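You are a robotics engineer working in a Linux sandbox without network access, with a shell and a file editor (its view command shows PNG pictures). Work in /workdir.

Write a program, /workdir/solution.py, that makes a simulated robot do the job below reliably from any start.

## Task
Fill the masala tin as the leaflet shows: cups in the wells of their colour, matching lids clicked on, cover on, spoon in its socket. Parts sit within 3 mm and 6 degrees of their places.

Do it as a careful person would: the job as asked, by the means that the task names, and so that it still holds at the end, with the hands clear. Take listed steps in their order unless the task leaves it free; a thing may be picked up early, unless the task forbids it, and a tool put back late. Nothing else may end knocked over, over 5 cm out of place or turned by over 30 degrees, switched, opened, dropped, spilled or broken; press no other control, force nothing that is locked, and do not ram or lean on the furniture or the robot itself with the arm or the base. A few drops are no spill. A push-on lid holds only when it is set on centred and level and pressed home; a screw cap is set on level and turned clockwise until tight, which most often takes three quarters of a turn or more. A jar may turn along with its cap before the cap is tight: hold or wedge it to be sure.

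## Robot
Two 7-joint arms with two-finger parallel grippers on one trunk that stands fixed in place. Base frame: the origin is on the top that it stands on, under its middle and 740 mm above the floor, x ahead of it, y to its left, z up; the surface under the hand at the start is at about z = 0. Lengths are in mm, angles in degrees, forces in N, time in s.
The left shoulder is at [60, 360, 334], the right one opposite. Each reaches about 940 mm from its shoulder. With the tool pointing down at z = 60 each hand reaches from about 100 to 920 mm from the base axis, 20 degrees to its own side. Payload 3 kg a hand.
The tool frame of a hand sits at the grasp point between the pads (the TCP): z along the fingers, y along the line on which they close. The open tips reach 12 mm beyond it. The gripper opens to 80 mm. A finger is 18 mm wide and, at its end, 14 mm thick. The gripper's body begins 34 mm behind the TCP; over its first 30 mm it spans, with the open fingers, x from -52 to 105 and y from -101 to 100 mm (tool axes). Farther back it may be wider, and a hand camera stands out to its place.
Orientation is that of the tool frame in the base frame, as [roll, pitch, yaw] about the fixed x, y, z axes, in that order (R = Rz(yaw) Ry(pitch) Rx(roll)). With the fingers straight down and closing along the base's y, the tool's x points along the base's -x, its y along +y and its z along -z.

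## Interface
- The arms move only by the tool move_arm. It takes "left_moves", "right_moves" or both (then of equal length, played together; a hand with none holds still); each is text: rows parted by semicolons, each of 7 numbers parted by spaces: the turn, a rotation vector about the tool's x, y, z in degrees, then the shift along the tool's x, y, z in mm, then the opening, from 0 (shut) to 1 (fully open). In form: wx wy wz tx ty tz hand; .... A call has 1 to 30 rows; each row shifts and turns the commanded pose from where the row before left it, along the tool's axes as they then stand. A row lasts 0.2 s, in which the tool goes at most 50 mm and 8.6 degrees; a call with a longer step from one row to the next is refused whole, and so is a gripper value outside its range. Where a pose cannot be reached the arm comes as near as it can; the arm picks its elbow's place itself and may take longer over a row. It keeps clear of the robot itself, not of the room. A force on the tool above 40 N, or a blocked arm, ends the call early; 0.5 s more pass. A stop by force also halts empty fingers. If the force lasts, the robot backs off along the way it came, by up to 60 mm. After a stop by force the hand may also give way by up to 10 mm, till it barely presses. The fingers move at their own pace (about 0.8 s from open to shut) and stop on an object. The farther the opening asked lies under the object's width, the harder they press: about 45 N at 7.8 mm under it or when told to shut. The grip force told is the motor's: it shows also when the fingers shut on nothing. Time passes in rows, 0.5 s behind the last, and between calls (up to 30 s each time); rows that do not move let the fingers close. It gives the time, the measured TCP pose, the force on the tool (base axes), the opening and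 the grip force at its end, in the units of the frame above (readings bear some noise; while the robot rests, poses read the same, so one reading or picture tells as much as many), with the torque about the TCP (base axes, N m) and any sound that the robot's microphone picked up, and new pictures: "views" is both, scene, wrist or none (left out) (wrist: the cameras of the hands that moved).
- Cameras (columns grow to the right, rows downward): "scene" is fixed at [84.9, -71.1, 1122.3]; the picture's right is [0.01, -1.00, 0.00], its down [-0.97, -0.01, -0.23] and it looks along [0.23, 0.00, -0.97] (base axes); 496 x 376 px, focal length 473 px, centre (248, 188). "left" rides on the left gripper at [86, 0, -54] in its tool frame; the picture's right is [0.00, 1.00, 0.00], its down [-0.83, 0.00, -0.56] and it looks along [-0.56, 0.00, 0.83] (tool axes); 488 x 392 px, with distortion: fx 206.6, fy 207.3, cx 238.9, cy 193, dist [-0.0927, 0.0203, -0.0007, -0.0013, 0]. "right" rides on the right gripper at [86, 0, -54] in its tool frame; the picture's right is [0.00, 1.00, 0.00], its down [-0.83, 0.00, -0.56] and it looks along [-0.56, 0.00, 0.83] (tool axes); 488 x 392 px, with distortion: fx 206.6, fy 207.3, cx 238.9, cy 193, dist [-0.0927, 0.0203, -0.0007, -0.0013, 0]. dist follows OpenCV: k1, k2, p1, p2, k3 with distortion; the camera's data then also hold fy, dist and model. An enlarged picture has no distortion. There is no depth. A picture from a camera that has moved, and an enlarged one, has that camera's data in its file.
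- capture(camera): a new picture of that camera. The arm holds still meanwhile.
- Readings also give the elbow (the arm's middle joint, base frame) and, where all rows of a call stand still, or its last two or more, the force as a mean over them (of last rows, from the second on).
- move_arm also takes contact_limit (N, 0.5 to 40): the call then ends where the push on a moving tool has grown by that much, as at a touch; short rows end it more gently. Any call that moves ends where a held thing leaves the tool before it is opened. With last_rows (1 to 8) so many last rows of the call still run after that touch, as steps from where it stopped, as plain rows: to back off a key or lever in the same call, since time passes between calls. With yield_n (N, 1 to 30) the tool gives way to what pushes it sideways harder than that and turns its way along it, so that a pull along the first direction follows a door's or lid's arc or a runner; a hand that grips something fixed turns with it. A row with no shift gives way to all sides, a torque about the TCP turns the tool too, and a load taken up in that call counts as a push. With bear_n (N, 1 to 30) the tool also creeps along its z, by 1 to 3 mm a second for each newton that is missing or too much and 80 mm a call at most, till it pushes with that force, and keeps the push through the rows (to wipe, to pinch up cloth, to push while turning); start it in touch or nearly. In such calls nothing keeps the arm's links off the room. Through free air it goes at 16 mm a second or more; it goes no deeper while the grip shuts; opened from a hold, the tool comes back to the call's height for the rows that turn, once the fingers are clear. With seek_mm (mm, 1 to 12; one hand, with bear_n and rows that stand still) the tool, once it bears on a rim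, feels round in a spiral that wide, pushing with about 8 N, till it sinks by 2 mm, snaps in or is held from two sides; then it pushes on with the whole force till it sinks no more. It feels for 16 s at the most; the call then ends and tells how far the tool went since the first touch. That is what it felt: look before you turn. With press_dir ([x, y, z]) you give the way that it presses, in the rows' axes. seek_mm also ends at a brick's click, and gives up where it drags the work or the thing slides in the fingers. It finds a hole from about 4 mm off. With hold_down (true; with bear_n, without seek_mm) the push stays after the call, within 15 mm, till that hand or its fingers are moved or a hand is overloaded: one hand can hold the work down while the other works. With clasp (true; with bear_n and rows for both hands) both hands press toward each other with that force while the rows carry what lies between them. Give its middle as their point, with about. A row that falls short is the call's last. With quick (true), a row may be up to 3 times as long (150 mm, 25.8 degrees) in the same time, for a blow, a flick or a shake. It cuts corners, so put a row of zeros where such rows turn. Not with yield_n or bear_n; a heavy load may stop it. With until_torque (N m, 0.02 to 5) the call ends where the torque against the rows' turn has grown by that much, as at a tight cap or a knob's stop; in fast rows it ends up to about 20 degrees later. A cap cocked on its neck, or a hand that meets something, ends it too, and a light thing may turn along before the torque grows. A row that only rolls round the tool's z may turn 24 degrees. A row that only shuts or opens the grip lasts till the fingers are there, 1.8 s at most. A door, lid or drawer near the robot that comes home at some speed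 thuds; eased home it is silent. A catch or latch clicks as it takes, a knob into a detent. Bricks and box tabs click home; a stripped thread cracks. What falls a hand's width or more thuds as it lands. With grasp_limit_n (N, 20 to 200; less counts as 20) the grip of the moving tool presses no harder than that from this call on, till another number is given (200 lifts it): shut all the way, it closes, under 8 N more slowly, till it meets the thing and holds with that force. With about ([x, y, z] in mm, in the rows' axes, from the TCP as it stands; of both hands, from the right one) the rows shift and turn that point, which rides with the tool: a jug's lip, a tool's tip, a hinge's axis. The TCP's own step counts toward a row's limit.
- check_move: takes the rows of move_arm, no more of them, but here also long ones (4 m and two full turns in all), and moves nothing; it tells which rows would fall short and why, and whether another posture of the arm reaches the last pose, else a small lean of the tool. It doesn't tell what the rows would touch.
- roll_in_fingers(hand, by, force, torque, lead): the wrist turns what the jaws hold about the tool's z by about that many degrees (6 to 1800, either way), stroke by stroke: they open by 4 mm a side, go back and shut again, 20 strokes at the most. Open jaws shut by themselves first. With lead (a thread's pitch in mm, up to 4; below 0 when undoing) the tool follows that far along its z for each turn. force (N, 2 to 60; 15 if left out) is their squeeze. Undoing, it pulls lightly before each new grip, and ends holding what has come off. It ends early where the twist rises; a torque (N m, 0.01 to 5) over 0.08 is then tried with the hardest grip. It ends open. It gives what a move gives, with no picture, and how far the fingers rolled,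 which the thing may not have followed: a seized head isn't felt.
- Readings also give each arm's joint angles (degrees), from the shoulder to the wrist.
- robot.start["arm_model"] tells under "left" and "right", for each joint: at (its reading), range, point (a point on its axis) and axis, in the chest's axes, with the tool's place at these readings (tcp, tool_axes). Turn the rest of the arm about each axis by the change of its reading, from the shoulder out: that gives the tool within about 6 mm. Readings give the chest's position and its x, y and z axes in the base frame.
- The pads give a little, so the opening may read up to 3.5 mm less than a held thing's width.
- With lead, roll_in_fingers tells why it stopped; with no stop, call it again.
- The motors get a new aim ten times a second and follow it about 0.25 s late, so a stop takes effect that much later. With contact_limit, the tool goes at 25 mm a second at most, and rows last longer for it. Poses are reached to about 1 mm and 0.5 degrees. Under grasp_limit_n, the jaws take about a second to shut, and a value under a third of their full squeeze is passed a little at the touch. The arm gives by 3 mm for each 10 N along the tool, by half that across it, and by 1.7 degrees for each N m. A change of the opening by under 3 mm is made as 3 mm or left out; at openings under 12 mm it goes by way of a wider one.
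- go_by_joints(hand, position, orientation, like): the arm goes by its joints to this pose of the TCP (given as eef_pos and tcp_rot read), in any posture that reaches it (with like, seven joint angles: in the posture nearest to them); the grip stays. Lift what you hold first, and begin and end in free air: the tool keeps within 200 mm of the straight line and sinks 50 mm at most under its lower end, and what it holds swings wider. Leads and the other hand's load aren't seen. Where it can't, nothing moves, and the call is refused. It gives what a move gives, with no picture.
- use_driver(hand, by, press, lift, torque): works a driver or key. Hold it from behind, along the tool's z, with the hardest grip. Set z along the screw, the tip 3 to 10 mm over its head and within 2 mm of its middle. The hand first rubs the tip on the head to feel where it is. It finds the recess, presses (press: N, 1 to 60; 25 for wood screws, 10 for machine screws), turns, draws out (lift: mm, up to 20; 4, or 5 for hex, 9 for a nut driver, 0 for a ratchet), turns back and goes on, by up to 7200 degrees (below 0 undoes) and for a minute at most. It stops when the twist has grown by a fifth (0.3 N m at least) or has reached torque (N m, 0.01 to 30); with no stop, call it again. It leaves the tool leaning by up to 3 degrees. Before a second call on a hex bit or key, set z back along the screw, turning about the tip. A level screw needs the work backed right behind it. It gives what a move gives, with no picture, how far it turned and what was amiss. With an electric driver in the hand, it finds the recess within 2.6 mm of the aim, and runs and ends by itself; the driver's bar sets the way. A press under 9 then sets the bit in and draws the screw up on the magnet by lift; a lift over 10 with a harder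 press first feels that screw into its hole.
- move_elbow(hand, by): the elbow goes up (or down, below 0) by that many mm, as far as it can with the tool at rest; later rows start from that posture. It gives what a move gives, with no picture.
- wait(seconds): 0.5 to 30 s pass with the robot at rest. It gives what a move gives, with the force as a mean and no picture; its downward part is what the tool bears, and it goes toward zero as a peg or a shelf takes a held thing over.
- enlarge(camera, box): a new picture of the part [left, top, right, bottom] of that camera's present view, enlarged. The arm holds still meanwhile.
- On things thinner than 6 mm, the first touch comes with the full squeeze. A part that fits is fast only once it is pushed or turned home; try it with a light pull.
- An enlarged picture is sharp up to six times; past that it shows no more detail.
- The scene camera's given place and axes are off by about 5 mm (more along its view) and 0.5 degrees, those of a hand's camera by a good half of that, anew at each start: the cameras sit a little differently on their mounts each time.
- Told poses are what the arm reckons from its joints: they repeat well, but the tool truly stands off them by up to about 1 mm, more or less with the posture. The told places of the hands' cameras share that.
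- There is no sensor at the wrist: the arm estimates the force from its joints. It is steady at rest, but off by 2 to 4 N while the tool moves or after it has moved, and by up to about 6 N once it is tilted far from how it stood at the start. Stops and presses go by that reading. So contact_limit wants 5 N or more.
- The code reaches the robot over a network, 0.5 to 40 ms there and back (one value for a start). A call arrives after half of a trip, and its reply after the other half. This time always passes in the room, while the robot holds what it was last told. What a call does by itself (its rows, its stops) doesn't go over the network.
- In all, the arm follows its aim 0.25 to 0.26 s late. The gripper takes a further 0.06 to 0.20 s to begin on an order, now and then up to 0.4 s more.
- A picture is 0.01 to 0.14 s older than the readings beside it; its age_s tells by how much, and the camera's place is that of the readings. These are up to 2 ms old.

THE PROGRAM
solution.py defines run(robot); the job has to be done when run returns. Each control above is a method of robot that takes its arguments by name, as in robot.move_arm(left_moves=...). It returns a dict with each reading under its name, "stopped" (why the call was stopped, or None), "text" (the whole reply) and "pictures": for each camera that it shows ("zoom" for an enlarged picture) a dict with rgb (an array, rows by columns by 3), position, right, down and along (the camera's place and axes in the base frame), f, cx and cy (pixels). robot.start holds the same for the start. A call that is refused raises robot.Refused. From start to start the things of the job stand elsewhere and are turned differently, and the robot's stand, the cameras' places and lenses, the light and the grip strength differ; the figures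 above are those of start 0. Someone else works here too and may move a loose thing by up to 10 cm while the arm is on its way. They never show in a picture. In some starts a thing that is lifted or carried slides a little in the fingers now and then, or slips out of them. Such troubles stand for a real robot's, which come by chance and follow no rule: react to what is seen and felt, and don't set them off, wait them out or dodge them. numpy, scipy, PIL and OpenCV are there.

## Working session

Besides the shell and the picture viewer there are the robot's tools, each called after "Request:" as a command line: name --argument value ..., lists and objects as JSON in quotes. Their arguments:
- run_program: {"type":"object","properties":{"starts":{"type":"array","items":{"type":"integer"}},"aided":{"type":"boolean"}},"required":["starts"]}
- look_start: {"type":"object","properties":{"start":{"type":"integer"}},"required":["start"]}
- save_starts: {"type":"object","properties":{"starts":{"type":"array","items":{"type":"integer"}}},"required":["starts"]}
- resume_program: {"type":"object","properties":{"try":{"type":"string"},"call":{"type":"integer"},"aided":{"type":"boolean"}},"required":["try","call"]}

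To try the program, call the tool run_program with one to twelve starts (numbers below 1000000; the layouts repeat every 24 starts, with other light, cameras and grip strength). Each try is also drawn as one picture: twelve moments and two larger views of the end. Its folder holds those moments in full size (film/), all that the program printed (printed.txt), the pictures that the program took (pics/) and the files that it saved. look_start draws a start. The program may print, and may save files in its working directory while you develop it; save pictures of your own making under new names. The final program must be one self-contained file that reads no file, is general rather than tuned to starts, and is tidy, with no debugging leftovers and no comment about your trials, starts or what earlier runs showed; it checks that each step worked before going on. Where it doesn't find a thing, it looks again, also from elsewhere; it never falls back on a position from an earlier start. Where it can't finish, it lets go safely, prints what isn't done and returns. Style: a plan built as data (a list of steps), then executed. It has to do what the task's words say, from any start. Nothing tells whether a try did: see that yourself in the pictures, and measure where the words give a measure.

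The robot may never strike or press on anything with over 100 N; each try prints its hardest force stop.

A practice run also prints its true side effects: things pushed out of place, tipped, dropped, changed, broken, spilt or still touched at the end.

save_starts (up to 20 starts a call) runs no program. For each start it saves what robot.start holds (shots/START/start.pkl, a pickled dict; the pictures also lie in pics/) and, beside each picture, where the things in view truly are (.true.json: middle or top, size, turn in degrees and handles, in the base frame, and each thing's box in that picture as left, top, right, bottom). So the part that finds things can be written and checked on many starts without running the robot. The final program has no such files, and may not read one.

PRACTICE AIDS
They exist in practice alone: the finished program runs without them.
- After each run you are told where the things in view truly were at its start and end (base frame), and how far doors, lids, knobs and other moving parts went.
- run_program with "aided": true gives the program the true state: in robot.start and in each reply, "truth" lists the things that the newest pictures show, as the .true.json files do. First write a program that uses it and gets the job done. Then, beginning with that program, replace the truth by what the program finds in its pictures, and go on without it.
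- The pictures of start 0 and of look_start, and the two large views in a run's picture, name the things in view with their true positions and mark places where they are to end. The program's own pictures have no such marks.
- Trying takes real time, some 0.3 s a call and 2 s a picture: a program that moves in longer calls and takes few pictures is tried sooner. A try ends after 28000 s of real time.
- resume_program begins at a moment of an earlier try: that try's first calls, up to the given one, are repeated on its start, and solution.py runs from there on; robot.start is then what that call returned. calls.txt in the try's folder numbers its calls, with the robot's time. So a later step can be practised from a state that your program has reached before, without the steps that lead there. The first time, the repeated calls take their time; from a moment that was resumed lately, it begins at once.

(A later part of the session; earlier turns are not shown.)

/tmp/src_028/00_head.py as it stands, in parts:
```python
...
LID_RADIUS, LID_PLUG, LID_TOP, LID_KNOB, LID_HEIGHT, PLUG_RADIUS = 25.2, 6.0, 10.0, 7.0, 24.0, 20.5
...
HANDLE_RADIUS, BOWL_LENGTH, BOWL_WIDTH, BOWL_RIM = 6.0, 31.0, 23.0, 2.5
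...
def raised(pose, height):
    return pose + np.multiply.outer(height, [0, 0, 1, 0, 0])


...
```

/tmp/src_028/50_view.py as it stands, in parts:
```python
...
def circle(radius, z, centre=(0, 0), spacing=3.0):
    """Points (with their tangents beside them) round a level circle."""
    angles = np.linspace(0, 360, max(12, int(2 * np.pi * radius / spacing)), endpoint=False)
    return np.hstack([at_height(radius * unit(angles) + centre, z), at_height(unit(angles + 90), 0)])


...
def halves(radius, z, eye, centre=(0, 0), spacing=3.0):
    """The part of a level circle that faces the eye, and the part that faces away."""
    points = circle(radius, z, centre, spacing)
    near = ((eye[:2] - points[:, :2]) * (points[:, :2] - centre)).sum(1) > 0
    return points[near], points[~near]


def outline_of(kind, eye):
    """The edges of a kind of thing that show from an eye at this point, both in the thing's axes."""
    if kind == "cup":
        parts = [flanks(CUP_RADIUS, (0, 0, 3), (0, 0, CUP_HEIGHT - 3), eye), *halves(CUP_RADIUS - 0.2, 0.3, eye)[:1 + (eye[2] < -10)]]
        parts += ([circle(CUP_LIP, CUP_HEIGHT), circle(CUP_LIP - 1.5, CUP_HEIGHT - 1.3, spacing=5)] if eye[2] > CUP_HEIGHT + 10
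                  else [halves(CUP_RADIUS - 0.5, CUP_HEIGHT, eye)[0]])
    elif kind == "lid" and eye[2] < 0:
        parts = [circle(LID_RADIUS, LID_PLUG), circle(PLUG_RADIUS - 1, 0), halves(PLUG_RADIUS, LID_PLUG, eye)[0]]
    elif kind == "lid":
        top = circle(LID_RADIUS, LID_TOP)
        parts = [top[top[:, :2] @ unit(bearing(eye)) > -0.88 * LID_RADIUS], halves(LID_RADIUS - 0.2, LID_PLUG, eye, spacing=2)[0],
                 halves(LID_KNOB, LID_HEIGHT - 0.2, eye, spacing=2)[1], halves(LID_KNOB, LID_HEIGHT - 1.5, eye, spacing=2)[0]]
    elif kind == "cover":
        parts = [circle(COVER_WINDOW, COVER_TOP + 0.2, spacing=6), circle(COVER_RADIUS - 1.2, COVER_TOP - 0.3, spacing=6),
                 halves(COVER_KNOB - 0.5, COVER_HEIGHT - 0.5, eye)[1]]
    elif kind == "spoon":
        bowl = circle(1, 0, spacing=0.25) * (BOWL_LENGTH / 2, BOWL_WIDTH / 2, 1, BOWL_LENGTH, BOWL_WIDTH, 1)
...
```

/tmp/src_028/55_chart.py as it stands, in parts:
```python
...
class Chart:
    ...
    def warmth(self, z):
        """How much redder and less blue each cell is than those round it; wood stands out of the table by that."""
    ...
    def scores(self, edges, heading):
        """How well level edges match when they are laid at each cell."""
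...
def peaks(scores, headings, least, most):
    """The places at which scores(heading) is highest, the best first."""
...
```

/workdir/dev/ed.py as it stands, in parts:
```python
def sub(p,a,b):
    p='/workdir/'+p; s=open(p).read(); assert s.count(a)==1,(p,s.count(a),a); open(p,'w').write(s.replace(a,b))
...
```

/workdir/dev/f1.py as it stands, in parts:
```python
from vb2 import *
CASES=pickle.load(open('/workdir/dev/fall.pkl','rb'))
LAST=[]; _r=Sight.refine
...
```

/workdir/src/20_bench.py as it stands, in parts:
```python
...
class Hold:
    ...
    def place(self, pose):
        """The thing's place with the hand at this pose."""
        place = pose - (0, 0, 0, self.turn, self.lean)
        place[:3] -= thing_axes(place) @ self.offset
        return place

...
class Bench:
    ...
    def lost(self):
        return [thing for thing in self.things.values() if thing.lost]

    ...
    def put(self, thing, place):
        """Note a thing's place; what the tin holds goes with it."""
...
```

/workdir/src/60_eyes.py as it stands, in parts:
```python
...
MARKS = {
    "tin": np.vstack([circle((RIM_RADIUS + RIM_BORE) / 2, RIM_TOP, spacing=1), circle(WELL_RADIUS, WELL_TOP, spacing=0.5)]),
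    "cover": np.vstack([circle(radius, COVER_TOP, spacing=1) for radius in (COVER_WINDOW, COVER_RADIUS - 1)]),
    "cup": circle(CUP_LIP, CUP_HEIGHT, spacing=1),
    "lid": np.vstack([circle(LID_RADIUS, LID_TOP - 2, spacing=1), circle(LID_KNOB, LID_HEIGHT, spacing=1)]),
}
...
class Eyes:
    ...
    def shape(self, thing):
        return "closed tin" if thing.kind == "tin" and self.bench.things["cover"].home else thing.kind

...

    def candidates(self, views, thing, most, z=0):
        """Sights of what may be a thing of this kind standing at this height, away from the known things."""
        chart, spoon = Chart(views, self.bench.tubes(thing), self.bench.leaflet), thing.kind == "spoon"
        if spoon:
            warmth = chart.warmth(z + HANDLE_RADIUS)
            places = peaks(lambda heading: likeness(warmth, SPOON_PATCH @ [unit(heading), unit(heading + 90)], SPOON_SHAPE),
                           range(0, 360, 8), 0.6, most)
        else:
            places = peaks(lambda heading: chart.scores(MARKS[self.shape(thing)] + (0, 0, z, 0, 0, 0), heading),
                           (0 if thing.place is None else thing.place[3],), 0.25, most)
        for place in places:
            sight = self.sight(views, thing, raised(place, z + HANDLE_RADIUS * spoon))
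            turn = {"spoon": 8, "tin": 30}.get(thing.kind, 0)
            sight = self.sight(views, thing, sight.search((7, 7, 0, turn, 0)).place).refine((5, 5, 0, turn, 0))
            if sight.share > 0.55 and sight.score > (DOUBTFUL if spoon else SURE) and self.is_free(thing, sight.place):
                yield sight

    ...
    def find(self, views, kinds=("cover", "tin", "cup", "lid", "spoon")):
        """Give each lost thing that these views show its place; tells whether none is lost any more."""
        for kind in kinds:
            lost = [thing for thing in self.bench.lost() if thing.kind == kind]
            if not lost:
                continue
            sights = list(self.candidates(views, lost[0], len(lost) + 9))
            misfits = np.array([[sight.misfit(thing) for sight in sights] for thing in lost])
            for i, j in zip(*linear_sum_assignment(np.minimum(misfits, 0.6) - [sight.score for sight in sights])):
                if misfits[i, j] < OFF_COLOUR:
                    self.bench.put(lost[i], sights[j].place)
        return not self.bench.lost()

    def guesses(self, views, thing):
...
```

```bash
cd /workdir && cat src/70_job.py; cat dev/drop.py dev/drop2.py dev/dbg.py dev/mk.sh dev/lg.sh
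```

```text
# -------------------------------------------------------------------- the job

# Rounds of places to look at the table from, for the left hand: x, y, z, the headings that will do, pitch.
SURVEYS = [
    [(410, 130, 340, (0,), 0), (410, 130, 340, (0,), 34), (410, 480, 340, (0,), 34)],
    [(x, y, 260, (180, 135, 225, 90, 270, 0), 0) for x, y in ((250, 100), (250, 600), (480, 350), (480, 0))],
    [(x, y, 200, (270, 90, 315, 45, 180, 0), 15) for x, y in ((200, 50), (350, 300), (450, 560), (200, 620), (450, 100))],
]
TOUCH = 8.0                          # N at which a careful descent ends
ATTEMPTS = 10


class Job:
    """The steps of the plan, and the moves that they are made of."""

    def __init__(self, robot):
        self.arms = [Arm(robot, side) for side in SIDES]
        self.bench = Bench()
        self.planner = Planner(self.arms, self.bench)
        self.eyes = Eyes(self.arms, self.bench)
        self.due = []                # the things whose turn has come, the latest first

    # ---- getting about with an empty hand

    def travel(self, arm, goal):
        """Go to this posture: if need be after rising, and at a pinch leaving it to the robot to keep clear of itself."""
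        for margin, rise in product((BODY_MARGIN, -BODY_MARGIN), (0, 50)):
            if rise and self.planner.is_clear(arm, [raised(arm.pose, rise)], None, arm.opening):
                arm.slide(raised(arm.pose, rise))
            route = self.planner.route(arm, goal, margin)
            if route:
                for posture in route:
                    arm.swing(posture)
                return
        raise Trouble(f"no clear way for the {arm.side} arm")

    def park(self, arm):
        if np.abs(arm.joints - self.planner.parked[arm]).max() > 10:
            self.travel(arm, self.planner.parked[arm])

    def go(self, arm, posture):
        self.park(self.planner.other(arm))
        self.travel(arm, posture)

    def peek(self, arm, poses):
        """A list with a view from one of these poses; it is empty if none can be reached."""
        posture = self.planner.outlook(arm, np.array(poses, float))
        if posture is None:
            return []
        self.go(arm, posture)
        return [self.eyes.look(arm)]

    def survey(self, stations):
        views = []
        for arm in self.arms:
            self.park(self.planner.other(arm))
            arm.fingers(FULL_OPENING)
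            for x, y, z, headings, pitch in stations:
                views += self.peek(arm, [(x, y, z, heading, pitch) * MIRROR[arm.side] for heading in headings])
        return views

    def look_round(self, arm, point, headings=(0, 90, 180, 270), height=130):
        """Views of a point from these sides."""
        arm.fingers(FULL_OPENING)
        return [view for heading in headings for view in self.peek(
            arm, [(*(point[:2] - 20 * unit(heading + turn)), height + rise, heading + turn, 0)
                  for rise in (0, 50, 100) for turn in (0, 20, -20)])]

    def study_tin(self):
        """Look at the tin from all sides with both cameras; gives those views."""
        views = [view for arm in self.arms for view in self.look_round(arm, self.bench.tin.place)]
        self.eyes.calibrate(views)
        self.eyes.find_socket(views)
        return views

    def look_near(self, thing):
        """Look for a round thing about where it was last known to be, and once more if it shows off to the side."""
        for height in (170, 140):
            spot, views = thing.place, []
            for arm in sorted(self.arms, key=lambda arm: abs(length(spot[:2] - arm.chain.base) - 450)):
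                if len(views) < 3:
                    views += self.look_round(arm, spot, height=height)
            thing.lost = len(views) < 2 or not self.eyes.find_fallen(views, thing)
            if thing.lost or not thing.place[2] or length((thing.place - spot)[:2]) < 30:
                return

    def find_lost(self):
        """Look for what is lost, from more and more places."""
        for thing in self.bench.lost():
            if thing.place is not None and thing.kind in ("cup", "lid", "cover"):
                self.look_near(thing)
        for stations in SURVEYS:
            lost = self.bench.lost()
            if lost:
                self.eyes.find(self.survey(stations))
            if self.bench.tin in lost and not self.bench.tin.lost:
                self.study_tin()
        if self.bench.lost():
            raise Trouble(f"not found: {', '.join(thing.name for thing in self.bench.lost())}")

    # ---- taking and leaving things

    def approach(self, arm, thing, pose):
        if arm.slide(pose, touch=TOUCH) and length((arm.measured - pose)[:3]) > 3:
            thing.lost = True
            raise Trouble(f"the hand met something over the {thing.name}")

    def take(self, thing, transfer):
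        """Look at the thing from close by, grip it and lift it; gives the rest of the way."""
        arm, hold, headings = transfer.arm, transfer.hold, [transfer.heading]
        self.planner.failed.append((arm, hold.on(thing, headings)[0]))
        self.park(self.planner.other(arm))
        arm.fingers(hold.opening)
        self.go(arm, transfer.posture)
        self.eyes.review(self.eyes.look_closely(arm, thing.middle, KINDS[thing.kind].zoom), thing)

        grasp, way = arm.unwound(hold.on(thing, headings)[0]), arm.unwound(transfer.way)
        way[0, [0, 1, 3, 4]] = grasp[[0, 1, 3, 4]]
        descent = [backed(grasp, HOVER), grasp]
        if not self.planner.is_clear(arm, descent, thing, hold.opening) or not arm.in_reach([*descent, *way[:-1]]):
            raise Trouble(f"no room to take the {thing.name} that way")
        arm.slide(descent[0])
        arm.way_out = descent[0]
        self.approach(arm, thing, backed(grasp, LAST_LOOK, 0))
        if not self.eyes.confirm([self.eyes.look(arm)], thing, 5):
            raise Trouble(f"the {thing.name} isn't where it was")
        place = hold.facing(thing, headings)[0]
        self.approach(arm, thing, arm.unwound(hold.hand(place)))
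        if thing.kind == "spoon" and abs(wrap(place[3] - thing.place[3])) > 8:      # turn it into line, and let it settle
            arm.fingers(0)
            arm.fingers(hold.width + LOOSE)
        if not arm.grip(thing, place, hold):
            thing.lost = True
            raise Trouble(f"the {thing.name} wasn't between the fingers")
        self.planner.failed.pop()
        arm.slide(way[0], shift=25)
        return way[1:]

    def let_go(self, arm):
        thing, arm.held = arm.held, None
        thing.place = arm.hold.place(arm.measured)
        arm.way_out = raised(arm.pose, max(30, FREE_HEIGHT - arm.pose[2]))
        arm.fingers(round(arm.width + LOOSE))
        arm.withdraw()

    def hand_over(self, giver):
        """The other hand takes the spoon by its bowl, so that it can hang straight down; gives that arm."""
        spoon, taker = giver.held, self.planner.other(giver)
        spoon.place = giver.hold.place(giver.measured)
        posture = self.planner.outlook(taker, backed(BY_THE_BOWL.hand(spoon.place), HOVER)[None], parked=False)
        if posture is None:
            raise Trouble("no room to hand the spoon over")
        views = self.eyes.look_closely(giver, spoon.place[:3], 1.5)[1:]
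        taker.fingers(BY_THE_BOWL.opening)
        self.travel(taker, posture)
        taker.way_out = taker.pose
        self.eyes.in_hand(views + self.eyes.look_closely(taker, spoon.middle, 2.5), giver)
        if taker.slide(taker.unwound(BY_THE_BOWL.hand(spoon.place)), touch=TOUCH) or not taker.grip(spoon, spoon.place, BY_THE_BOWL):
            raise Trouble("the spoon's bowl wasn't between the fingers")
        giver.held, giver.way_out = None, backed(giver.pose, 130)
        giver.fingers(giver.hold.opening)
        giver.withdraw()
        self.park(giver)
        return taker

    def set_down(self, arm, way):
        """Bring what the hand holds along the way to its end, and leave it on the table there."""
        thing, goal = arm.held, way[-1]
        arm.slide(*way[:-1])
        if not arm.slide(raised(goal, 12), shift=5, touch=TOUCH):
            arm.slide(raised(goal, -5), shift=3, touch=6)
        self.let_go(arm)
        thing.lost = thing.place[2] > 25 or thing.overturned or arm.hold.anyhow
        thing.place[[2, 4]] = HANDLE_RADIUS * (thing.kind == "spoon"), 0

    def shift_aside(self, thing):
        """Lay a thing elsewhere, or else one that hems it in."""
        for loose in [thing] + self.planner.in_the_way(thing):
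            transfer = self.planner.aside(loose)
            if transfer:
                loose.home = False
                self.set_down(transfer.arm, self.take(loose, transfer))
                self.planner.failed.clear()
                return
        self.planner.failed.clear()
        raise Trouble(f"no way to take the {thing.name}")

    def fetch(self, thing):
        """Take a thing so that it can be brought home; gives the arm and the rest of its way."""
        for _ in range(6):
            self.find_lost()
            transfer = self.planner.homeward(thing)
            if transfer:
                break
            self.shift_aside(thing)
        else:
            raise Trouble(f"no way to bring the {thing.name} home")
        arm, way = transfer.arm, self.take(thing, transfer)
        if thing.kind == "spoon":
            arm.slide(*way)
            arm = self.hand_over(arm)
            way = self.planner.onward(arm, self.bench.home(thing)[None])
            if way is None:
                raise Trouble("no way on with the spoon")
        return arm, way

    # ---- seating things

    def aim(self, arm):
        """With the thing held over its seat, look at both; gives the hand's pose that seats it."""
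        thing, tin = arm.held, self.bench.tin
        heading = arm.hold.place(arm.measured)[3]
        seat = raised(self.bench.home(thing), KINDS[thing.kind].entry)
        views = self.eyes.look_closely(arm, (seat[:3] + arm.hold.place(arm.measured)[:3]) / 2, min(2.2, KINDS[thing.kind].zoom))
        self.eyes.in_hand(views, arm, may_slide=thing.kind != "spoon")
        if not self.eyes.confirm(views, tin):
            raise Trouble("the tin isn't where it was")
        goal = turned(self.bench.home(thing), [heading])[0]
        if thing.kind == "lid":
            cup = self.bench.things[f"{thing.spice} cup"]
            sight = self.eyes.sight(views, cup).search((3, 3, 0, 0, 0)).refine((2, 2, 1, 0, 0))
            goal[:2] = (goal[:2] + sight.place[:2]) / 2
        elif thing.kind == "spoon":
            goal[:2] += self.eyes.sight(views, tin, shape="socket").refine((2, 2, 0, 0, 0)).place[:2] - tin.place[:2]
        return arm.hold.hand(goal)

    def lower_in(self, arm, goal):
        """Bring the held thing down into its seat, feeling for it if need be; tells whether it went home."""
        kind = arm.held.kind
        entry, lid = KINDS[kind].entry, kind == "lid"
        arm.slide(np.r_[goal[:2], arm.pose[2], goal[3:]], shift=20)
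        if arm.slide(raised(goal, entry + 4), shift=5, touch=TOUCH) and arm.measured[2] > goal[2] + entry + 6:
            return False
        arm.snapped = False
        arm.slide(raised(goal, -3), shift=2.5, touch=TOUCH)
        if arm.measured[2] > goal[2] + 3:
            arm.press(28 if lid else 12, seek=5)
        for force in (28, 34):
            if lid and not arm.snapped and arm.measured[2] < goal[2] + 3:
                arm.press(force)
        return arm.snapped if lid else arm.measured[2] < goal[2] + 3

    def is_home(self, views, thing):
        sight = self.eyes.sight(views, thing).search((3, 3, 0, 0, 0)).refine((2, 2, 0, 0, 0))
        return sight.score > DOUBTFUL and length((sight.place - thing.place)[:2]) < 5.5

    def bring_home(self, thing):
        arm, way = self.fetch(thing)
        arm.slide(*way[:-1])
        for _ in range(3):
            goal = self.aim(arm)
            if self.lower_in(arm, goal):
                break
            arm.slide(np.r_[goal[:2], way[-2, 2], goal[3:]], shift=10)
        else:
            raise Trouble(f"the {thing.name} wouldn't go home")
        self.let_go(arm)
        thing.home = True
        self.bench.put(thing, self.bench.home(thing))
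        if not self.is_home([self.eyes.look(arm)], thing):
            views = self.look_round(arm, thing.place)
            if not (self.eyes.confirm(views, self.bench.tin, 12) and self.is_home(views, thing)):
                thing.home, thing.lost = False, True
                raise Trouble(f"the {thing.name} doesn't sit right")

    # ---- the steps

    def draw_back(self):
        for arm in self.arms:
            arm.slide(np.array([min(arm.pose[0], 440), arm.pose[1], 340, 0, 0]))

    def study(self):
        """Find the leaflet and the tin, calibrate both cameras on the tin, then find all the parts."""
        views = self.survey(SURVEYS[0])
        self.eyes.find_leaflet(views)
        self.eyes.find(views, ("cover", "tin"))
        if self.bench.tin.lost:
            raise Trouble("the tin wasn't found")
        close = self.study_tin()
        self.eyes.read_wells(close)
        self.bench.things["cover"].lost = True
        self.eyes.find(views + close[::2])
        self.find_lost()

    def lay_ready(self, name):
        """Lay a thing where it can still be taken when the tin is full."""
        thing = self.bench.things[name]
        self.find_lost()
        transfer = None if self.planner.is_handy(thing) else self.planner.aside(thing)
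        if transfer:
            self.set_down(transfer.arm, self.take(thing, transfer))

    def seat(self, name):
        """Bring a thing home, and after it any that had to make room."""
        self.due.insert(0, self.bench.things[name])
        while missing := [thing for thing in self.due if not thing.home]:
            self.bring_home(missing[0])

    def clear_away(self):
        for arm in self.arms:
            self.park(arm)

    # ---- when a step has failed

    def recover(self):
        """Leave both hands empty and in free air."""
        for arm in self.arms:
            if arm.slipped:
                thing, arm.held = arm.held, None
                thing.place, thing.lost = np.r_[arm.measured[:2], 0, 0, 0], True
                arm.way_out = raised(arm.pose, max(10, 150 - arm.pose[2]))
            elif arm.held:
                self.set_down(arm, self.planner.put_away(arm))
            arm.withdraw()


LEAFLET_CUPS = ("masala", "fennel", "chilli", "turmeric", "coriander", "cumin", "mustard")
LEAFLET_LIDS = ("fennel", "chilli", "turmeric", "masala", "coriander", "cumin", "mustard")

PLAN = [
    ("draw the hands back", Job.draw_back),
    ("find the parts", Job.study),
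    ("lay the spoon ready", Job.lay_ready, "spoon"),
    *((f"{spice} cup into its well", Job.seat, f"{spice} cup") for spice in LEAFLET_CUPS),
    *((f"{spice} lid onto its cup", Job.seat, f"{spice} lid") for spice in LEAFLET_LIDS),
    ("cover onto the tin", Job.seat, "cover"),
    ("spoon into its socket", Job.seat, "spoon"),
    ("hands clear", Job.clear_away),
]


def attempt(job, title, step, *arguments):
    """Do a step, trying again after trouble; tells whether it got done."""
    for _ in range(ATTEMPTS):
        try:
            job.recover()
            step(job, *arguments)
            return True
        except Trouble as trouble:
            print(f"{title}: {trouble}")
    return False


def run(robot):
    job = Job(robot)
    for done, step in enumerate(PLAN):
        if not attempt(job, *step):
            attempt(job, "hands clear", Job.clear_away)
            print("Not done:", "; ".join(title for title, *_ in PLAN[done:]))
            return
    print("The masala tin is filled and closed.")

# ==== practice only: let things fall on purpose
DONE=set(); RNG=[]; P_DROP={'cup':.6,'lid':.6,'cover':.7,'spoon':0}
_slide=Arm.slide
def slide(self,*way,**k):
    t=self.held
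    if t is not None and len(way)==2 and not k and t.name not in DONE and length(way[-1][:2]-JOB[0].bench.tin.place[:2])<140:
        if not RNG: RNG.append(np.random.default_rng(int(abs(self.robot.start['left_eef_pos'][0]*1000+self.robot.start['pictures']['scene']['position'][0]*977))))
        rng=RNG[0]; DONE.add(t.name)
        if rng.random()<P_DROP[t.kind]:
            rows,poses=self.rows(way,ROW_SHIFT,ROW_TURN)
            d=length(poses[:,:2]-poses[-1,:2]); i=int(np.abs(d-rng.uniform(15,200)).argmin())
            rows=rows[:i+1]+[' '.join(r.split()[:6]+[f'{(self.width+14)/80:.3f}']) for r in (rows[i+1:]+['0 0 0 0 0 0 0']*2)[:2]]
            for f in range(0,len(rows),30): self.call('move_arm',**{f'{self.side}_moves':';'.join(rows[f:f+30])})
            self.take_stock(); self.opening=1; self.fingers(0); log('## DROP',t.name,poses[i],'d',d[i]); self.check_grip()
    return _slide(self,*way,**k)
Arm.slide=slide

# ==== practice only: let the cover and the spoon fall, and misplace the tin in the program's mind
DONE=set(); RNG=[]
def rng(robot):
    if not RNG: RNG.append(np.random.default_rng(int(abs(robot.start['left_eef_pos'][0]*1000+robot.start['pictures']['scene']['position'][0]*977))))
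    return RNG[0]
_slide=Arm.slide
def slide(self,*way,**k):
    t=self.held
    if t is not None and not k and t.name not in DONE and ((t.kind=='cover' and len(way)==2) or (t.kind=='spoon' and len(way)==3 and rng(self.robot).random()<.6)):
        DONE.add(t.name); rows,poses=self.rows(way,ROW_SHIFT,ROW_TURN); i=int(rng(self.robot).uniform(.2,1)*len(rows))
        rows=rows[:i+1]+[' '.join(r.split()[:6]+[f'{(self.width+20)/80:.3f}']) for r in (rows[i+1:]+['0 0 0 0 0 0 0']*2)[:2]]
        for f in range(0,len(rows),30): self.call('move_arm',**{f'{self.side}_moves':';'.join(rows[f:f+30])})
        self.take_stock(); self.opening=1; self.fingers(0); log('## DROP',t.name,poses[i]); self.check_grip()
    return _slide(self,*way,**k)
Arm.slide=slide
_fetch=Job.fetch
def fetch(self,thing):
    r=rng(self.arms[0].robot); late=r.random()<.5
    def fake():
        if 'tin'+thing.name not in DONE and r.random()<(.3 if thing.kind in('cover','spoon') else .12):
            d=np.r_[r.uniform(15,90)*unit(r.uniform(0,360)),0,r.uniform(-12,12),0]; self.bench.put(self.bench.tin,self.bench.tin.place+d); log('## FAKE TIN',d)
        DONE.add('tin'+thing.name)
    fake(); return _fetch(self,thing)
Job.fetch=fetch


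# ==== debug wrapper
import pickle, time, traceback
def log(*a):
    s=' '.join(str(np.round(x,1).tolist()).replace(', ',',') if isinstance(x,np.ndarray) else (f'{x:.2f}' if isinstance(x,(float,np.floating)) else str(x)) for x in a)
    open('log.txt','a').write(s+'\n')
def extra(r): return [l for l in r['text'].split('\n') if not l.startswith(('t:','left_','right_','chest','left joints','right joints','pictures','stops so far'))]
TRUTH={}; SEEN=[]; JOB=[]; NPIC=[0]; T0=[0]
NAME={'masala tin base':'tin','masala tin cover':'cover','spice spoon':'spoon'}
def true_place(n):
    t=TRUTH.get(n)
    if t is None or n not in SEEN: return None
    c=np.array(t['centre'][:2])
    if n=='tin': return np.r_[c-14.5*unit(t['yaw']),0,t['yaw'],0]
    return np.r_[c,t['foot_top_z'][0],t['yaw'],t['tilt']]
def err(t):
    p=true_place(t.name)
    if p is None or t.place is None: return '?'
    q=t.place[:3].copy()
    if t.kind=='spoon': q=q+thing_axes(t.place)@(12.5,0,0); return f"{np.round(q-TRUTH['spoon']['centre'],1)} tilt {p[4]} yaw {p[3]}"
    return f'{np.round(q-p[:3],1)} tilt {p[4]:.0f}'
_call=Arm.call
def call(self,control,**k):
    try: r=_call(self,control,**k)
    except Refusal as e: log('   refused' if control=='go_by_joints' else '##  REFUSED',control,str(e)[-40:],np.array(k.get('position',0))); raise
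    T0[0]=r.get('t',T0[0])
    if 'truth' in r and r.get('pictures'):
        t=r['truth']; t=t['things'] if isinstance(t,dict) else t
        TRUTH.update({NAME.get(x['name'],x['name']):x for x in t}); SEEN[:]=[NAME.get(x['name'],x['name']) for x in t]
    if control in('move_arm','go_by_joints'):
        log('     ',self.side[0],control[:4],r['t'],self.measured,'F',self.force,'w',self.width,{a:b for a,b in k.items() if a in('contact_limit','bear_n','seek_mm')} or '',extra(r) or '')
    if control=='check_move' and 'every row is in reach' not in r['text']: log('## check',r['text'][:300].replace('\n',' | '))
    if control in('capture','enlarge'): self.pic=list(r['pictures'].values())[0]
    return r
Arm.call=call
_look=Eyes.look
def look(self,arm,box=None):
    v=_look(self,arm,box); q=dict(arm.pic); q['rgb']=cv2.imencode('.png',q['rgb'])[1]; b=self.bench
    with open('d.pkl','ab') as f: pickle.dump(dict(n=NPIC[0],t=T0[0],tag=STEP[0],zoom=box is not None,side=arm.side,pose=arm.measured,axes=arm.axes,width=arm.width,joints=[a.joints for a in self.arms],pic=q,spheres=v.spheres,cast=v.cast,mounts=[a.mount for a in self.arms],truth=dict(TRUTH),seen=list(SEEN),held=arm.held and arm.held.name,hold=arm.hold and (arm.hold.offset,arm.hold.turn,arm.hold.lean),things={n:(None if t.place is None else t.place.copy(),t.home,t.lost) for n,t in b.things.items()},wells=b.wells,leaflet=(b.leaflet.foot,b.leaflet.along,b.leaflet.half)),f)
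    log('      pic',NPIC[0]); NPIC[0]+=1
    return v
Eyes.look=look
STEP=['']
def wrapm(cls,name,after=None,before=None):
    f=getattr(cls,name)
    def g(self,*a,**k):
        pre=before(self,*a) if before else None
        t0=time.process_time(); r=f(self,*a,**k)
        if after: after(self,r,pre,time.process_time()-t0,*a)
        return r
    setattr(cls,name,g)
LAST=[]
_refine=Sight.refine
def refine(self,spread): r=_refine(self,spread); LAST.append(self); del LAST[:-3]; return r
Sight.refine=refine
wrapm(Eyes,'find',lambda s,r,pre,dt,*a: log('#  find',r,f'{dt:.0f}s',[f'{t.name}:'+('LOST' if t.lost else f'{t.place[:3].round()} {err(t)}' if len(pre)<4 else err(t)[:-7]) for t in pre]),lambda s,*a:s.bench.lost())
wrapm(Eyes,'calibrate',lambda s,r,pre,dt,v: log('#  calib',len(v),[a.mount.round(1).tolist() for a in s.arms],s.bench.tin.place,err(s.bench.tin)))
wrapm(Eyes,'read_wells',lambda s,r,pre,dt,v: log('#  wells',s.bench.tin.place,true_place('tin'),{k:int(round(bearing(w))) for k,w in s.bench.wells.items()},s.bench.leaflet))
wrapm(Eyes,'confirm',lambda s,r,pre,dt,v,t,*a: log('   ' if r else '## ','confirm',t.name,r,LAST[-1].score,LAST[-1].misfit(t),'by',(LAST[-1].place-pre)[:4],'err',err(t)),lambda s,v,t,*a:t.place.copy())
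wrapm(Eyes,'in_hand',lambda s,r,pre,dt,v,arm: log('## SLID' if LAST[-1].score>LAST[-2].score+.1 else '   ','in hand',[round(x.score,2) for x in LAST[-2:]],(arm.held.place-pre),'err',err(arm.held)),lambda s,v,arm:arm.held.place.copy())
wrapm(Eyes,'find_fallen',lambda s,r,pre,dt,v,t: log('## fallen',t.name,r,len(v),f'{dt:.0f}s',t.place,'true',TRUTH.get(t.name) and (TRUTH[t.name]['centre'],TRUTH[t.name]['foot_top_z'],TRUTH[t.name]['tilt'],t.name in SEEN)))
wrapm(Job,'take',None,lambda s,t,tr: log('#  take',t.name,tr.arm.side,t.place,'lean',tr.hold.lean,'turn',tr.hold.turn,'h',tr.heading,'merit',tr.merit,'to',tr.way[-1]))
wrapm(Job,'lower_in',lambda s,r,pre,dt,arm,goal: log('#  lower',r,'dz',(arm.measured-goal)[2],'dxy',(arm.measured-goal)[:2],'snap',arm.snapped))
wrapm(Job,'is_home',lambda s,r,pre,dt,v,t: log('#  ' if r else '## ','is_home',t.name,r,LAST[-1].score,(LAST[-1].place-t.place)[:2],'err',err(t)))
for _n in ('homeward','aside','is_handy','put_away'): wrapm(Planner,_n,lambda s,r,pre,dt,*a,_n=_n: dt>6 and log('   plan',_n,f'{dt:.0f}s',r is not None))
_attempt=attempt
def attempt(job,title,step,*a):
    STEP[0]=title; log('# STEP',title,T0[0]); JOB[:]=[job]
    return _attempt(job,title,step,*a)
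_print=print
def print(*a): log('## PRINT',T0[0],*a); _print(*a)
_run=run
def run(robot):
    try: _run(robot)
    except Exception: log('## CRASH',traceback.format_exc()); raise
    log('# END',T0[0],[f'{t.name}:{err(t)}' for t in JOB[0].bench.things.values() if t.kind in('spoon','cover','tin')])
#!/bin/bash
cd /workdir; cat src/[0-9]*.py "$@" > solution.py; python3 -m pyflakes solution.py 2>/dev/null | head; python3 -c "import solution"; rm -rf __pycache__
#!/bin/bash
# short log of runs
for d in /workdir/runs/$1*; do echo "=== $d"; grep -v '^      ' $d/log.txt | grep -v -e '^#  find' -e '^#  calib' -e '^#  wells' | cut -c1-${2:-190}; done
```

```bash
cd /workdir && cat dev/ed.py && cat > /tmp/e1.py <<'EOF'
import sys; sys.path.insert(0,'/workdir/dev')
from ed import *
sub('src/50_view.py','''        parts = [circle(LID_RADIUS, LID_PLUG), circle(PLUG_RADIUS - 1, 0), halves(PLUG_RADIUS, LID_PLUG, eye)[0]]
''','''        parts = [halves(LID_RADIUS, LID_TOP - 0.5, eye)[0], halves(LID_RADIUS, LID_PLUG, eye)[1],
                 circle(PLUG_RADIUS - 1, 0), halves(PLUG_RADIUS - 0.5, LID_PLUG, eye)[0]]
''')
sub('src/60_eyes.py','''    def candidates(self, views, thing, most, z=0):
        """Sights of what may be a thing of this kind standing at this height, away from the known things."""''','''    def candidates(self, views, thing, most):
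        """Sights of what may be a thing of this kind on the table, away from the known things."""''')
sub('src/60_eyes.py','chart.warmth(z + HANDLE_RADIUS)','chart.warmth(HANDLE_RADIUS)')
sub('src/60_eyes.py','''            places = peaks(lambda heading: chart.scores(MARKS[self.shape(thing)] + (0, 0, z, 0, 0, 0), heading),
''','''            places = peaks(lambda heading: chart.scores(MARKS[self.shape(thing)], heading),
''')
sub('src/60_eyes.py','raised(place, z + HANDLE_RADIUS * spoon)','raised(place, HANDLE_RADIUS * spoon)')
sub('src/60_eyes.py','''show its place; tells whether none is lost any more."""''','''show its place."""''')
sub('src/60_eyes.py','''                    self.bench.put(lost[i], sights[j].place)
        return not self.bench.lost()
''','''                    self.bench.put(lost[i], sights[j].place)
''')
EOF
python3 /tmp/e1.py && cat dev/p9.py && dev/mk.sh dev/dbg.py; nproc
```

```text
def sub(p,a,b):
    p='/workdir/'+p; s=open(p).read(); assert s.count(a)==1,(p,s.count(a),a); open(p,'w').write(s.replace(a,b))
def between(p,a,z,b):
    """replace from the start of a up to (not including) z"""
    p='/workdir/'+p; s=open(p).read(); assert s.count(a)==1,(p,s.count(a),a); i=s.index(a); j=s.index(z,i) if z else len(s); open(p,'w').write(s[:i]+b+s[j:])
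from p8 import *
for run,n in CASES[int(sys.argv[1])::2]:
    P,th=stuck(run,n); t0=time.time(); tr=P.aside(th)
    print(run,n,th.place,tr and (tr.arm.side,tr.hold.anyhow,tr.hold.opening,np.array(tr.hold.offset),round(tr.hold.lean),'dh',round(float(wrap(tr.heading-th.place[3]))),round(tr.merit),tr.way[-1]),f'{time.time()-t0:.0f}s',flush=True)
2
```

```bash
cd /workdir && dev/mk.sh dev/dbg.py dev/drop2.py
```

```text
(no output)
```

Request:
run_program --starts '[27,28,34,36,38,40]' --aided true

```text
start 27: the program ran to its end; ended at 1680 s after 969 calls; force stops 0; side effects: none; picture: runs/029_start27/film.png
truly, at the start (base frame, mm): masala tin base middle [350.0, 95.0, 18.0], turned -90.0 degrees; masala cup middle [623.0, 402.0, 21.0], turned -160.0 degrees; turmeric cup middle [436.0, 506.0, 21.0], turned -39.0 degrees; chilli cup middle [293.0, 424.0, 21.0], turned -97.0 degrees; fennel cup middle [298.0, 350.0, 21.0], turned -95.0 degrees; mustard cup middle [198.0, 453.0, 21.0], turned 89.0 degrees; cumin cup middle [509.0, 301.0, 21.0], turned 45.0 degrees; coriander cup middle [539.0, 406.0, 21.0], turned -65.0 degrees; masala tin cover middle [475.0, -179.0, 43.0], turned 5.0 degrees; spice spoon middle [510.0, 118.0, 6.0], turned -156.0 degrees; masala lid middle [119.0, 106.0, 12.0], turned 167.0 degrees; turmeric lid middle [398.0, 334.0, 12.0], turned -29.0 degrees; chilli lid middle [169.0, 255.0, 12.0], turned -132.0 degrees; fennel lid middle [197.0, -236.0, 12.0], turned 151.0 degrees; mustard lid middle [351.0, 496.0, 12.0], turned 83.0 degrees; cumin lid middle [221.0, -134.0, 12.0], turned 65.0 degrees
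truly, at the end (base frame, mm): masala tin base middle [350.0, 95.0, 18.0], turned -90.0 degrees; masala cup middle [350.0, 109.0, 25.0], turned -160.0 degrees; turmeric cup middle [418.0, 111.0, 25.0], turned 7.0 degrees; chilli cup middle [385.0, 50.0, 25.0], turned -86.0 degrees; fennel cup middle [316.0, 50.0, 25.0], turned -95.0 degrees; mustard cup middle [281.0, 110.0, 25.0], turned 149.0 degrees; cumin cup middle [316.0, 170.0, 25.0], turned 44.0 degrees; coriander cup middle [384.0, 169.0, 25.0], turned -63.0 degrees; masala tin cover middle [338.0, 109.0, 68.0], turned 5.0 degrees; spice spoon middle [539.0, 27.0, 6.0], turned -37.0 degrees; masala lid middle [350.0, 109.0, 52.0], turned 167.0 degrees; turmeric lid middle [418.0, 111.0, 52.0], turned -31.0 degrees; chilli lid middle [385.0, 50.0, 52.0], turned -105.0 degrees; fennel lid middle [316.0, 50.0, 52.0], turned 152.0 degrees; mustard lid middle [281.0, 110.0, 52.0], turned 82.0 degrees; cumin lid middle [316.0, 170.0, 52.0], turned 66.0 degrees
coriander cup into its well: not where it was: cumin cup
cover onto the tin: the cover slipped
cover onto the tin: the cover slipped
cover onto the tin: the cover doesn't sit right
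cover onto the tin: not found: tin
cover onto the tin: not found: tin
cover onto the tin: not found: tin
cover onto the tin: not found: tin
cover onto the tin: not found: tin
cover onto the tin: not found: tin
cover onto the tin: not found: tin
Not done: cover onto the tin; spoon into its socket; hands clear

start 28: the program ran to its end; ended at 1001 s after 648 calls; force stops 0; side effects: none; picture: runs/029_start28/film.png
truly, at the start (base frame, mm): masala tin base middle [350.0, -204.0, 18.0], turned -90.0 degrees; masala cup middle [437.0, 122.0, 21.0], turned 1.0 degrees; turmeric cup middle [498.0, 42.0, 21.0], turned 102.0 degrees; chilli cup middle [605.0, 217.0, 21.0], turned -16.0 degrees; fennel cup middle [127.0, -2.0, 21.0], turned 116.0 degrees; mustard cup middle [259.0, 7.0, 21.0], turned -3.0 degrees; cumin cup middle [400.0, 25.0, 21.0], turned 146.0 degrees; coriander cup middle [225.0, 149.0, 21.0], turned 11.0 degrees; masala tin cover middle [443.0, -527.0, 43.0], turned 89.0 degrees; spice spoon middle [517.0, -196.0, 6.0], turned -166.0 degrees; masala lid middle [202.0, -443.0, 12.0], turned -77.0 degrees; turmeric lid middle [485.0, 227.0, 12.0], turned 40.0 degrees; chilli lid middle [328.0, 263.0, 12.0], turned 86.0 degrees; fennel lid middle [202.0, -595.0, 12.0], turned -35.0 degrees; mustard lid middle [525.0, -63.0, 12.0], turned -160.0 degrees; cumin lid middle [127.0, -228.0, 12.0], turned -38.0 degrees
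truly, at the end (base frame, mm): masala tin base middle [345.0, -196.0, 18.0], turned -91.0 degrees; masala cup middle [345.0, -182.0, 25.0], turned 0.0 degrees; turmeric cup middle [414.0, -184.0, 25.0], turned 10.0 degrees; chilli cup middle [379.0, -241.0, 25.0], turned -2.0 degrees; fennel cup middle [311.0, -241.0, 25.0], turned 131.0 degrees; mustard cup middle [278.0, -179.0, 25.0], turned -79.0 degrees; cumin cup middle [314.0, -121.0, 25.0], turned -165.0 degrees; coriander cup middle [381.0, -121.0, 25.0], turned -34.0 degrees; masala tin cover middle [346.0, -181.0, 59.0], turned 147.0 degrees; spice spoon middle [344.0, -313.0, 57.0], turned -92.0 degrees; masala lid middle [345.0, -182.0, 52.0], turned -108.0 degrees; turmeric lid middle [414.0, -184.0, 52.0], turned 38.0 degrees; chilli lid middle [379.0, -241.0, 52.0], turned 84.0 degrees; fennel lid middle [311.0, -241.0, 52.0], turned -65.0 degrees; mustard lid middle [278.0, -179.0, 52.0], turned -161.0 degrees; cumin lid middle [314.0, -121.0, 52.0], turned -24.0 degrees
fennel lid onto its cup: not where it was: tin
cover onto the tin: the cover slipped
cover onto the tin: the tin isn't where it was
spoon into its socket: the spoon slipped
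The masala tin is filled and closed.

start 34: the program ran to its end; ended at 1887 s after 1112 calls; force stops 0; side effects: none; picture: runs/029_start34/film.png
truly, at the start (base frame, mm): masala tin base middle [367.0, -202.0, 18.0], turned -91.0 degrees; masala cup middle [459.0, 0.0, 21.0], turned 149.0 degrees; turmeric cup middle [174.0, -149.0, 21.0], turned -90.0 degrees; chilli cup middle [301.0, -12.0, 21.0], turned 154.0 degrees; fennel cup middle [135.0, 81.0, 21.0], turned 10.0 degrees; mustard cup middle [450.0, 109.0, 21.0], turned -158.0 degrees; cumin cup middle [338.0, 78.0, 21.0], turned -62.0 degrees; coriander cup middle [249.0, 130.0, 21.0], turned 19.0 degrees; masala tin cover middle [465.0, -556.0, 43.0], turned -94.0 degrees; spice spoon middle [526.0, -131.0, 6.0], turned -145.0 degrees; masala lid middle [152.0, -534.0, 12.0], turned 94.0 degrees; turmeric lid middle [437.0, 230.0, 12.0], turned -114.0 degrees; chilli lid middle [122.0, -248.0, 12.0], turned 173.0 degrees; fennel lid middle [219.0, -637.0, 12.0], turned -51.0 degrees; mustard lid middle [225.0, 218.0, 12.0], turned 159.0 degrees; cumin lid middle [417.0, -387.0, 12.0], turned 4.0 degrees
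truly, at the end (base frame, mm): masala tin base middle [367.0, -204.0, 18.0], turned -92.0 degrees; masala cup middle [368.0, -190.0, 25.0], turned 148.0 degrees; turmeric cup middle [436.0, -191.0, 25.0], turned -136.0 degrees; chilli cup middle [400.0, -249.0, 25.0], turned -180.0 degrees; fennel cup middle [332.0, -248.0, 25.0], turned 9.0 degrees; mustard cup middle [299.0, -187.0, 25.0], turned -85.0 degrees; cumin cup middle [335.0, -129.0, 25.0], turned -23.0 degrees; coriander cup middle [405.0, -130.0, 25.0], turned -27.0 degrees; masala tin cover middle [365.0, -165.0, 67.0], turned -92.0 degrees; spice spoon middle [558.0, 223.0, 6.0], turned 18.0 degrees; masala lid middle [368.0, -190.0, 52.0], turned 123.0 degrees; turmeric lid middle [436.0, -191.0, 52.0], turned -101.0 degrees; chilli lid middle [400.0, -249.0, 52.0], turned 156.0 degrees; fennel lid middle [332.0, -248.0, 52.0], turned -23.0 degrees; mustard lid middle [299.0, -187.0, 52.0], turned 127.0 degrees; cumin lid middle [335.0, -129.0, 52.0], turned -4.0 degrees
turmeric lid onto its cup: the tin isn't where it was
masala lid onto its cup: the tin isn't where it was
mustard lid onto its cup: the tin isn't where it was
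cover onto the tin: the cover slipped
cover onto the tin: the cover doesn't sit right
cover onto the tin: not found: tin
cover onto the tin: not found: tin
cover onto the tin: not found: tin
cover onto the tin: not found: tin
cover onto the tin: not found: tin
cover onto the tin: not found: tin
cover onto the tin: not found: tin
cover onto the tin: not found: tin
Not done: cover onto the tin; spoon into its socket; hands clear

start 36: the program ran to its end; ended at 1098 s after 690 calls; force stops 1, the hardest at 40 N; side effects: none; picture: runs/029_start36/film.png
truly, at the start (base frame, mm): masala tin base middle [352.0, 41.0, 18.0], turned -90.0 degrees; masala cup middle [242.0, 456.0, 21.0], turned -26.0 degrees; turmeric cup middle [489.0, 250.0, 21.0], turned -69.0 degrees; chilli cup middle [390.0, 512.0, 21.0], turned -123.0 degrees; fennel cup middle [522.0, 165.0, 21.0], turned -159.0 degrees; mustard cup middle [524.0, 454.0, 21.0], turned -17.0 degrees; cumin cup middle [242.0, 336.0, 21.0], turned -134.0 degrees; coriander cup middle [490.0, 357.0, 21.0], turned 69.0 degrees; masala tin cover middle [496.0, -304.0, 43.0], turned 15.0 degrees; spice spoon middle [535.0, 40.0, 6.0], turned 177.0 degrees; masala lid middle [247.0, -198.0, 12.0], turned 57.0 degrees; turmeric lid middle [251.0, 220.0, 12.0], turned 24.0 degrees; chilli lid middle [148.0, -67.0, 12.0], turned -33.0 degrees; fennel lid middle [142.0, -251.0, 12.0], turned -84.0 degrees; mustard lid middle [356.0, 313.0, 12.0], turned -121.0 degrees; cumin lid middle [163.0, -164.0, 12.0], turned 113.0 degrees
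truly, at the end (base frame, mm): masala tin base middle [352.0, 43.0, 18.0], turned -90.0 degrees; masala cup middle [353.0, 57.0, 25.0], turned 6.0 degrees; turmeric cup middle [421.0, 58.0, 25.0], turned 5.0 degrees; chilli cup middle [388.0, -3.0, 25.0], turned -125.0 degrees; fennel cup middle [319.0, -2.0, 25.0], turned 172.0 degrees; mustard cup middle [282.0, 57.0, 25.0], turned 13.0 degrees; cumin cup middle [319.0, 116.0, 25.0], turned 136.0 degrees; coriander cup middle [388.0, 116.0, 25.0], turned 9.0 degrees; masala tin cover middle [353.0, 58.0, 59.0], turned 8.0 degrees; spice spoon middle [421.0, -79.0, 6.0], turned -161.0 degrees; masala lid middle [353.0, 57.0, 52.0], turned 57.0 degrees; turmeric lid middle [421.0, 58.0, 52.0], turned 23.0 degrees; chilli lid middle [388.0, -3.0, 52.0], turned -27.0 degrees; fennel lid middle [319.0, -2.0, 52.0], turned 6.0 degrees; mustard lid middle [282.0, 57.0, 52.0], turned -121.0 degrees; cumin lid middle [319.0, 116.0, 52.0], turned 113.0 degrees
chilli cup into its well: the chilli cup isn't where it was
cumin cup into its well: not where it was: tin
cover onto the tin: the cover slipped
spoon into its socket: the spoon slipped
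spoon into its socket: the spoon's bowl wasn't between the fingers
spoon into its socket: the spoon's bowl wasn't between the fingers
spoon into its socket: the spoon slipped
spoon into its socket: no way to take the spoon
spoon into its socket: no way to take the spoon
spoon into its socket: no way to take the spoon
spoon into its socket: no way to take the spoon
spoon into its socket: no way to take the spoon
spoon into its socket: no way to take the spoon
Not done: spoon into its socket; hands clear

start 38: the program ran to its end; ended at 874 s after 568 calls; force stops 1, the hardest at 40 N; side effects: none; picture: runs/029_start38/film.png
truly, at the start (base frame, mm): masala tin base middle [350.0, 195.0, 18.0], turned -90.0 degrees; masala cup middle [358.0, 402.0, 21.0], turned 70.0 degrees; turmeric cup middle [575.0, 435.0, 21.0], turned -106.0 degrees; chilli cup middle [494.0, 451.0, 21.0], turned 54.0 degrees; fennel cup middle [260.0, 407.0, 21.0], turned 66.0 degrees; mustard cup middle [414.0, 474.0, 21.0], turned 178.0 degrees; cumin cup middle [171.0, 162.0, 21.0], turned 44.0 degrees; coriander cup middle [521.0, 342.0, 21.0], turned -117.0 degrees; masala tin cover middle [416.0, -112.0, 43.0], turned 117.0 degrees; spice spoon middle [521.0, 176.0, 6.0], turned -162.0 degrees; masala lid middle [176.0, 74.0, 12.0], turned 160.0 degrees; turmeric lid middle [177.0, 277.0, 12.0], turned -145.0 degrees; chilli lid middle [243.0, 651.0, 12.0], turned -138.0 degrees; fennel lid middle [120.0, -200.0, 12.0], turned 134.0 degrees; mustard lid middle [380.0, 581.0, 12.0], turned 86.0 degrees; cumin lid middle [151.0, -90.0, 12.0], turned -100.0 degrees
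truly, at the end (base frame, mm): masala tin base middle [350.0, 196.0, 18.0], turned -90.0 degrees; masala cup middle [350.0, 211.0, 25.0], turned 54.0 degrees; turmeric cup middle [420.0, 210.0, 25.0], turned -63.0 degrees; chilli cup middle [384.0, 151.0, 25.0], turned 39.0 degrees; fennel cup middle [315.0, 151.0, 25.0], turned -10.0 degrees; mustard cup middle [281.0, 210.0, 25.0], turned -3.0 degrees; cumin cup middle [314.0, 271.0, 25.0], turned 104.0 degrees; coriander cup middle [384.0, 269.0, 25.0], turned -178.0 degrees; masala tin cover middle [349.0, 210.0, 59.0], turned 110.0 degrees; spice spoon middle [493.0, 94.0, 6.0], turned 153.0 degrees; masala lid middle [350.0, 211.0, 52.0], turned 160.0 degrees; turmeric lid middle [420.0, 210.0, 52.0], turned -117.0 degrees; chilli lid middle [384.0, 151.0, 52.0], turned -139.0 degrees; fennel lid middle [315.0, 151.0, 52.0], turned 134.0 degrees; mustard lid middle [281.0, 210.0, 52.0], turned 116.0 degrees; cumin lid middle [314.0, 271.0, 52.0], turned -133.0 degrees
turmeric lid onto its cup: the right arm was held up: stopped in row 4 (left hand): the arm was blocked (arm near the other arm); the commanded pose is now the measured one
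cover onto the tin: the cover slipped
spoon into its socket: no way to take the spoon
spoon into its socket: no way to take the spoon
spoon into its socket: no way to take the spoon
spoon into its socket: no way to take the spoon
spoon into its socket: no way to take the spoon
spoon into its socket: no way to take the spoon
spoon into its socket: no way to take the spoon
spoon into its socket: no way to take the spoon
spoon into its socket: no way to take the spoon
spoon into its socket: no way to take the spoon
Not done: spoon into its socket; hands clear

start 40: the program ran to its end; ended at 582 s after 416 calls; force stops 0; side effects: none; picture: runs/029_start40/film.png
truly, at the start (base frame, mm): masala tin base middle [359.0, -147.0, 18.0], turned -89.0 degrees; masala cup middle [487.0, 113.0, 21.0], turned -20.0 degrees; turmeric cup middle [208.0, 60.0, 21.0], turned 151.0 degrees; chilli cup middle [614.0, 217.0, 21.0], turned -72.0 degrees; fennel cup middle [469.0, 225.0, 21.0], turned -170.0 degrees; mustard cup middle [551.0, 9.0, 21.0], turned 88.0 degrees; cumin cup middle [387.0, 64.0, 21.0], turned 152.0 degrees; coriander cup middle [376.0, 164.0, 21.0], turned 82.0 degrees; masala tin cover middle [525.0, -482.0, 43.0], turned 63.0 degrees; spice spoon middle [535.0, -151.0, 6.0], turned -155.0 degrees; masala lid middle [226.0, -374.0, 12.0], turned -92.0 degrees; turmeric lid middle [234.0, 364.0, 12.0], turned -81.0 degrees; chilli lid middle [59.0, 151.0, 12.0], turned -30.0 degrees; fennel lid middle [118.0, -244.0, 12.0], turned -68.0 degrees; mustard lid middle [254.0, 192.0, 12.0], turned 22.0 degrees; cumin lid middle [149.0, -74.0, 12.0], turned 179.0 degrees
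truly, at the end (base frame, mm): masala tin base middle [357.0, -147.0, 18.0], turned -90.0 degrees; masala cup middle [323.0, -192.0, 25.0], turned -18.0 degrees; turmeric cup middle [208.0, 60.0, 21.0], turned 151.0 degrees; chilli cup middle [614.0, 217.0, 21.0], turned -72.0 degrees; fennel cup middle [228.0, -13.0, 21.0], turned -171.0 degrees; mustard cup middle [551.0, 9.0, 21.0], turned 88.0 degrees; cumin cup middle [387.0, 64.0, 21.0], turned 152.0 degrees; coriander cup middle [376.0, 164.0, 21.0], turned 82.0 degrees; masala tin cover middle [525.0, -482.0, 43.0], turned 63.0 degrees; spice spoon middle [296.0, 84.0, 6.0], turned -28.0 degrees; masala lid middle [226.0, -374.0, 12.0], turned -92.0 degrees; turmeric lid middle [234.0, 364.0, 12.0], turned -81.0 degrees; chilli lid middle [59.0, 151.0, 12.0], turned -30.0 degrees; fennel lid middle [118.0, -244.0, 12.0], turned -68.0 degrees; mustard lid middle [254.0, 192.0, 12.0], turned 22.0 degrees; cumin lid middle [149.0, -74.0, 12.0], turned 179.0 degrees
fennel cup into its well: the tin isn't where it was
fennel cup into its well: the fennel cup slipped
fennel cup into its well: the fennel cup wouldn't go home
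fennel cup into its well: the fennel cup wouldn't go home
fennel cup into its well: the fennel cup wouldn't go home
fennel cup into its well: the fennel cup wouldn't go home
fennel cup into its well: the fennel cup wouldn't go home
fennel cup into its well: the fennel cup wouldn't go home
fennel cup into its well: the fennel cup wouldn't go home
fennel cup into its well: the fennel cup wouldn't go home
Not done: fennel cup into its well; chilli cup into its well; turmeric cup into its well; coriander cup into its well; cumin cup into its well; mustard cup into its well; fennel lid onto its cup; chilli lid onto its cup; turmeric lid onto its cup; masala lid onto its cup; coriander lid onto its cup; cumin lid onto its cup; mustard lid onto its cup; cover onto the tin; spoon into its socket; hands clear
```

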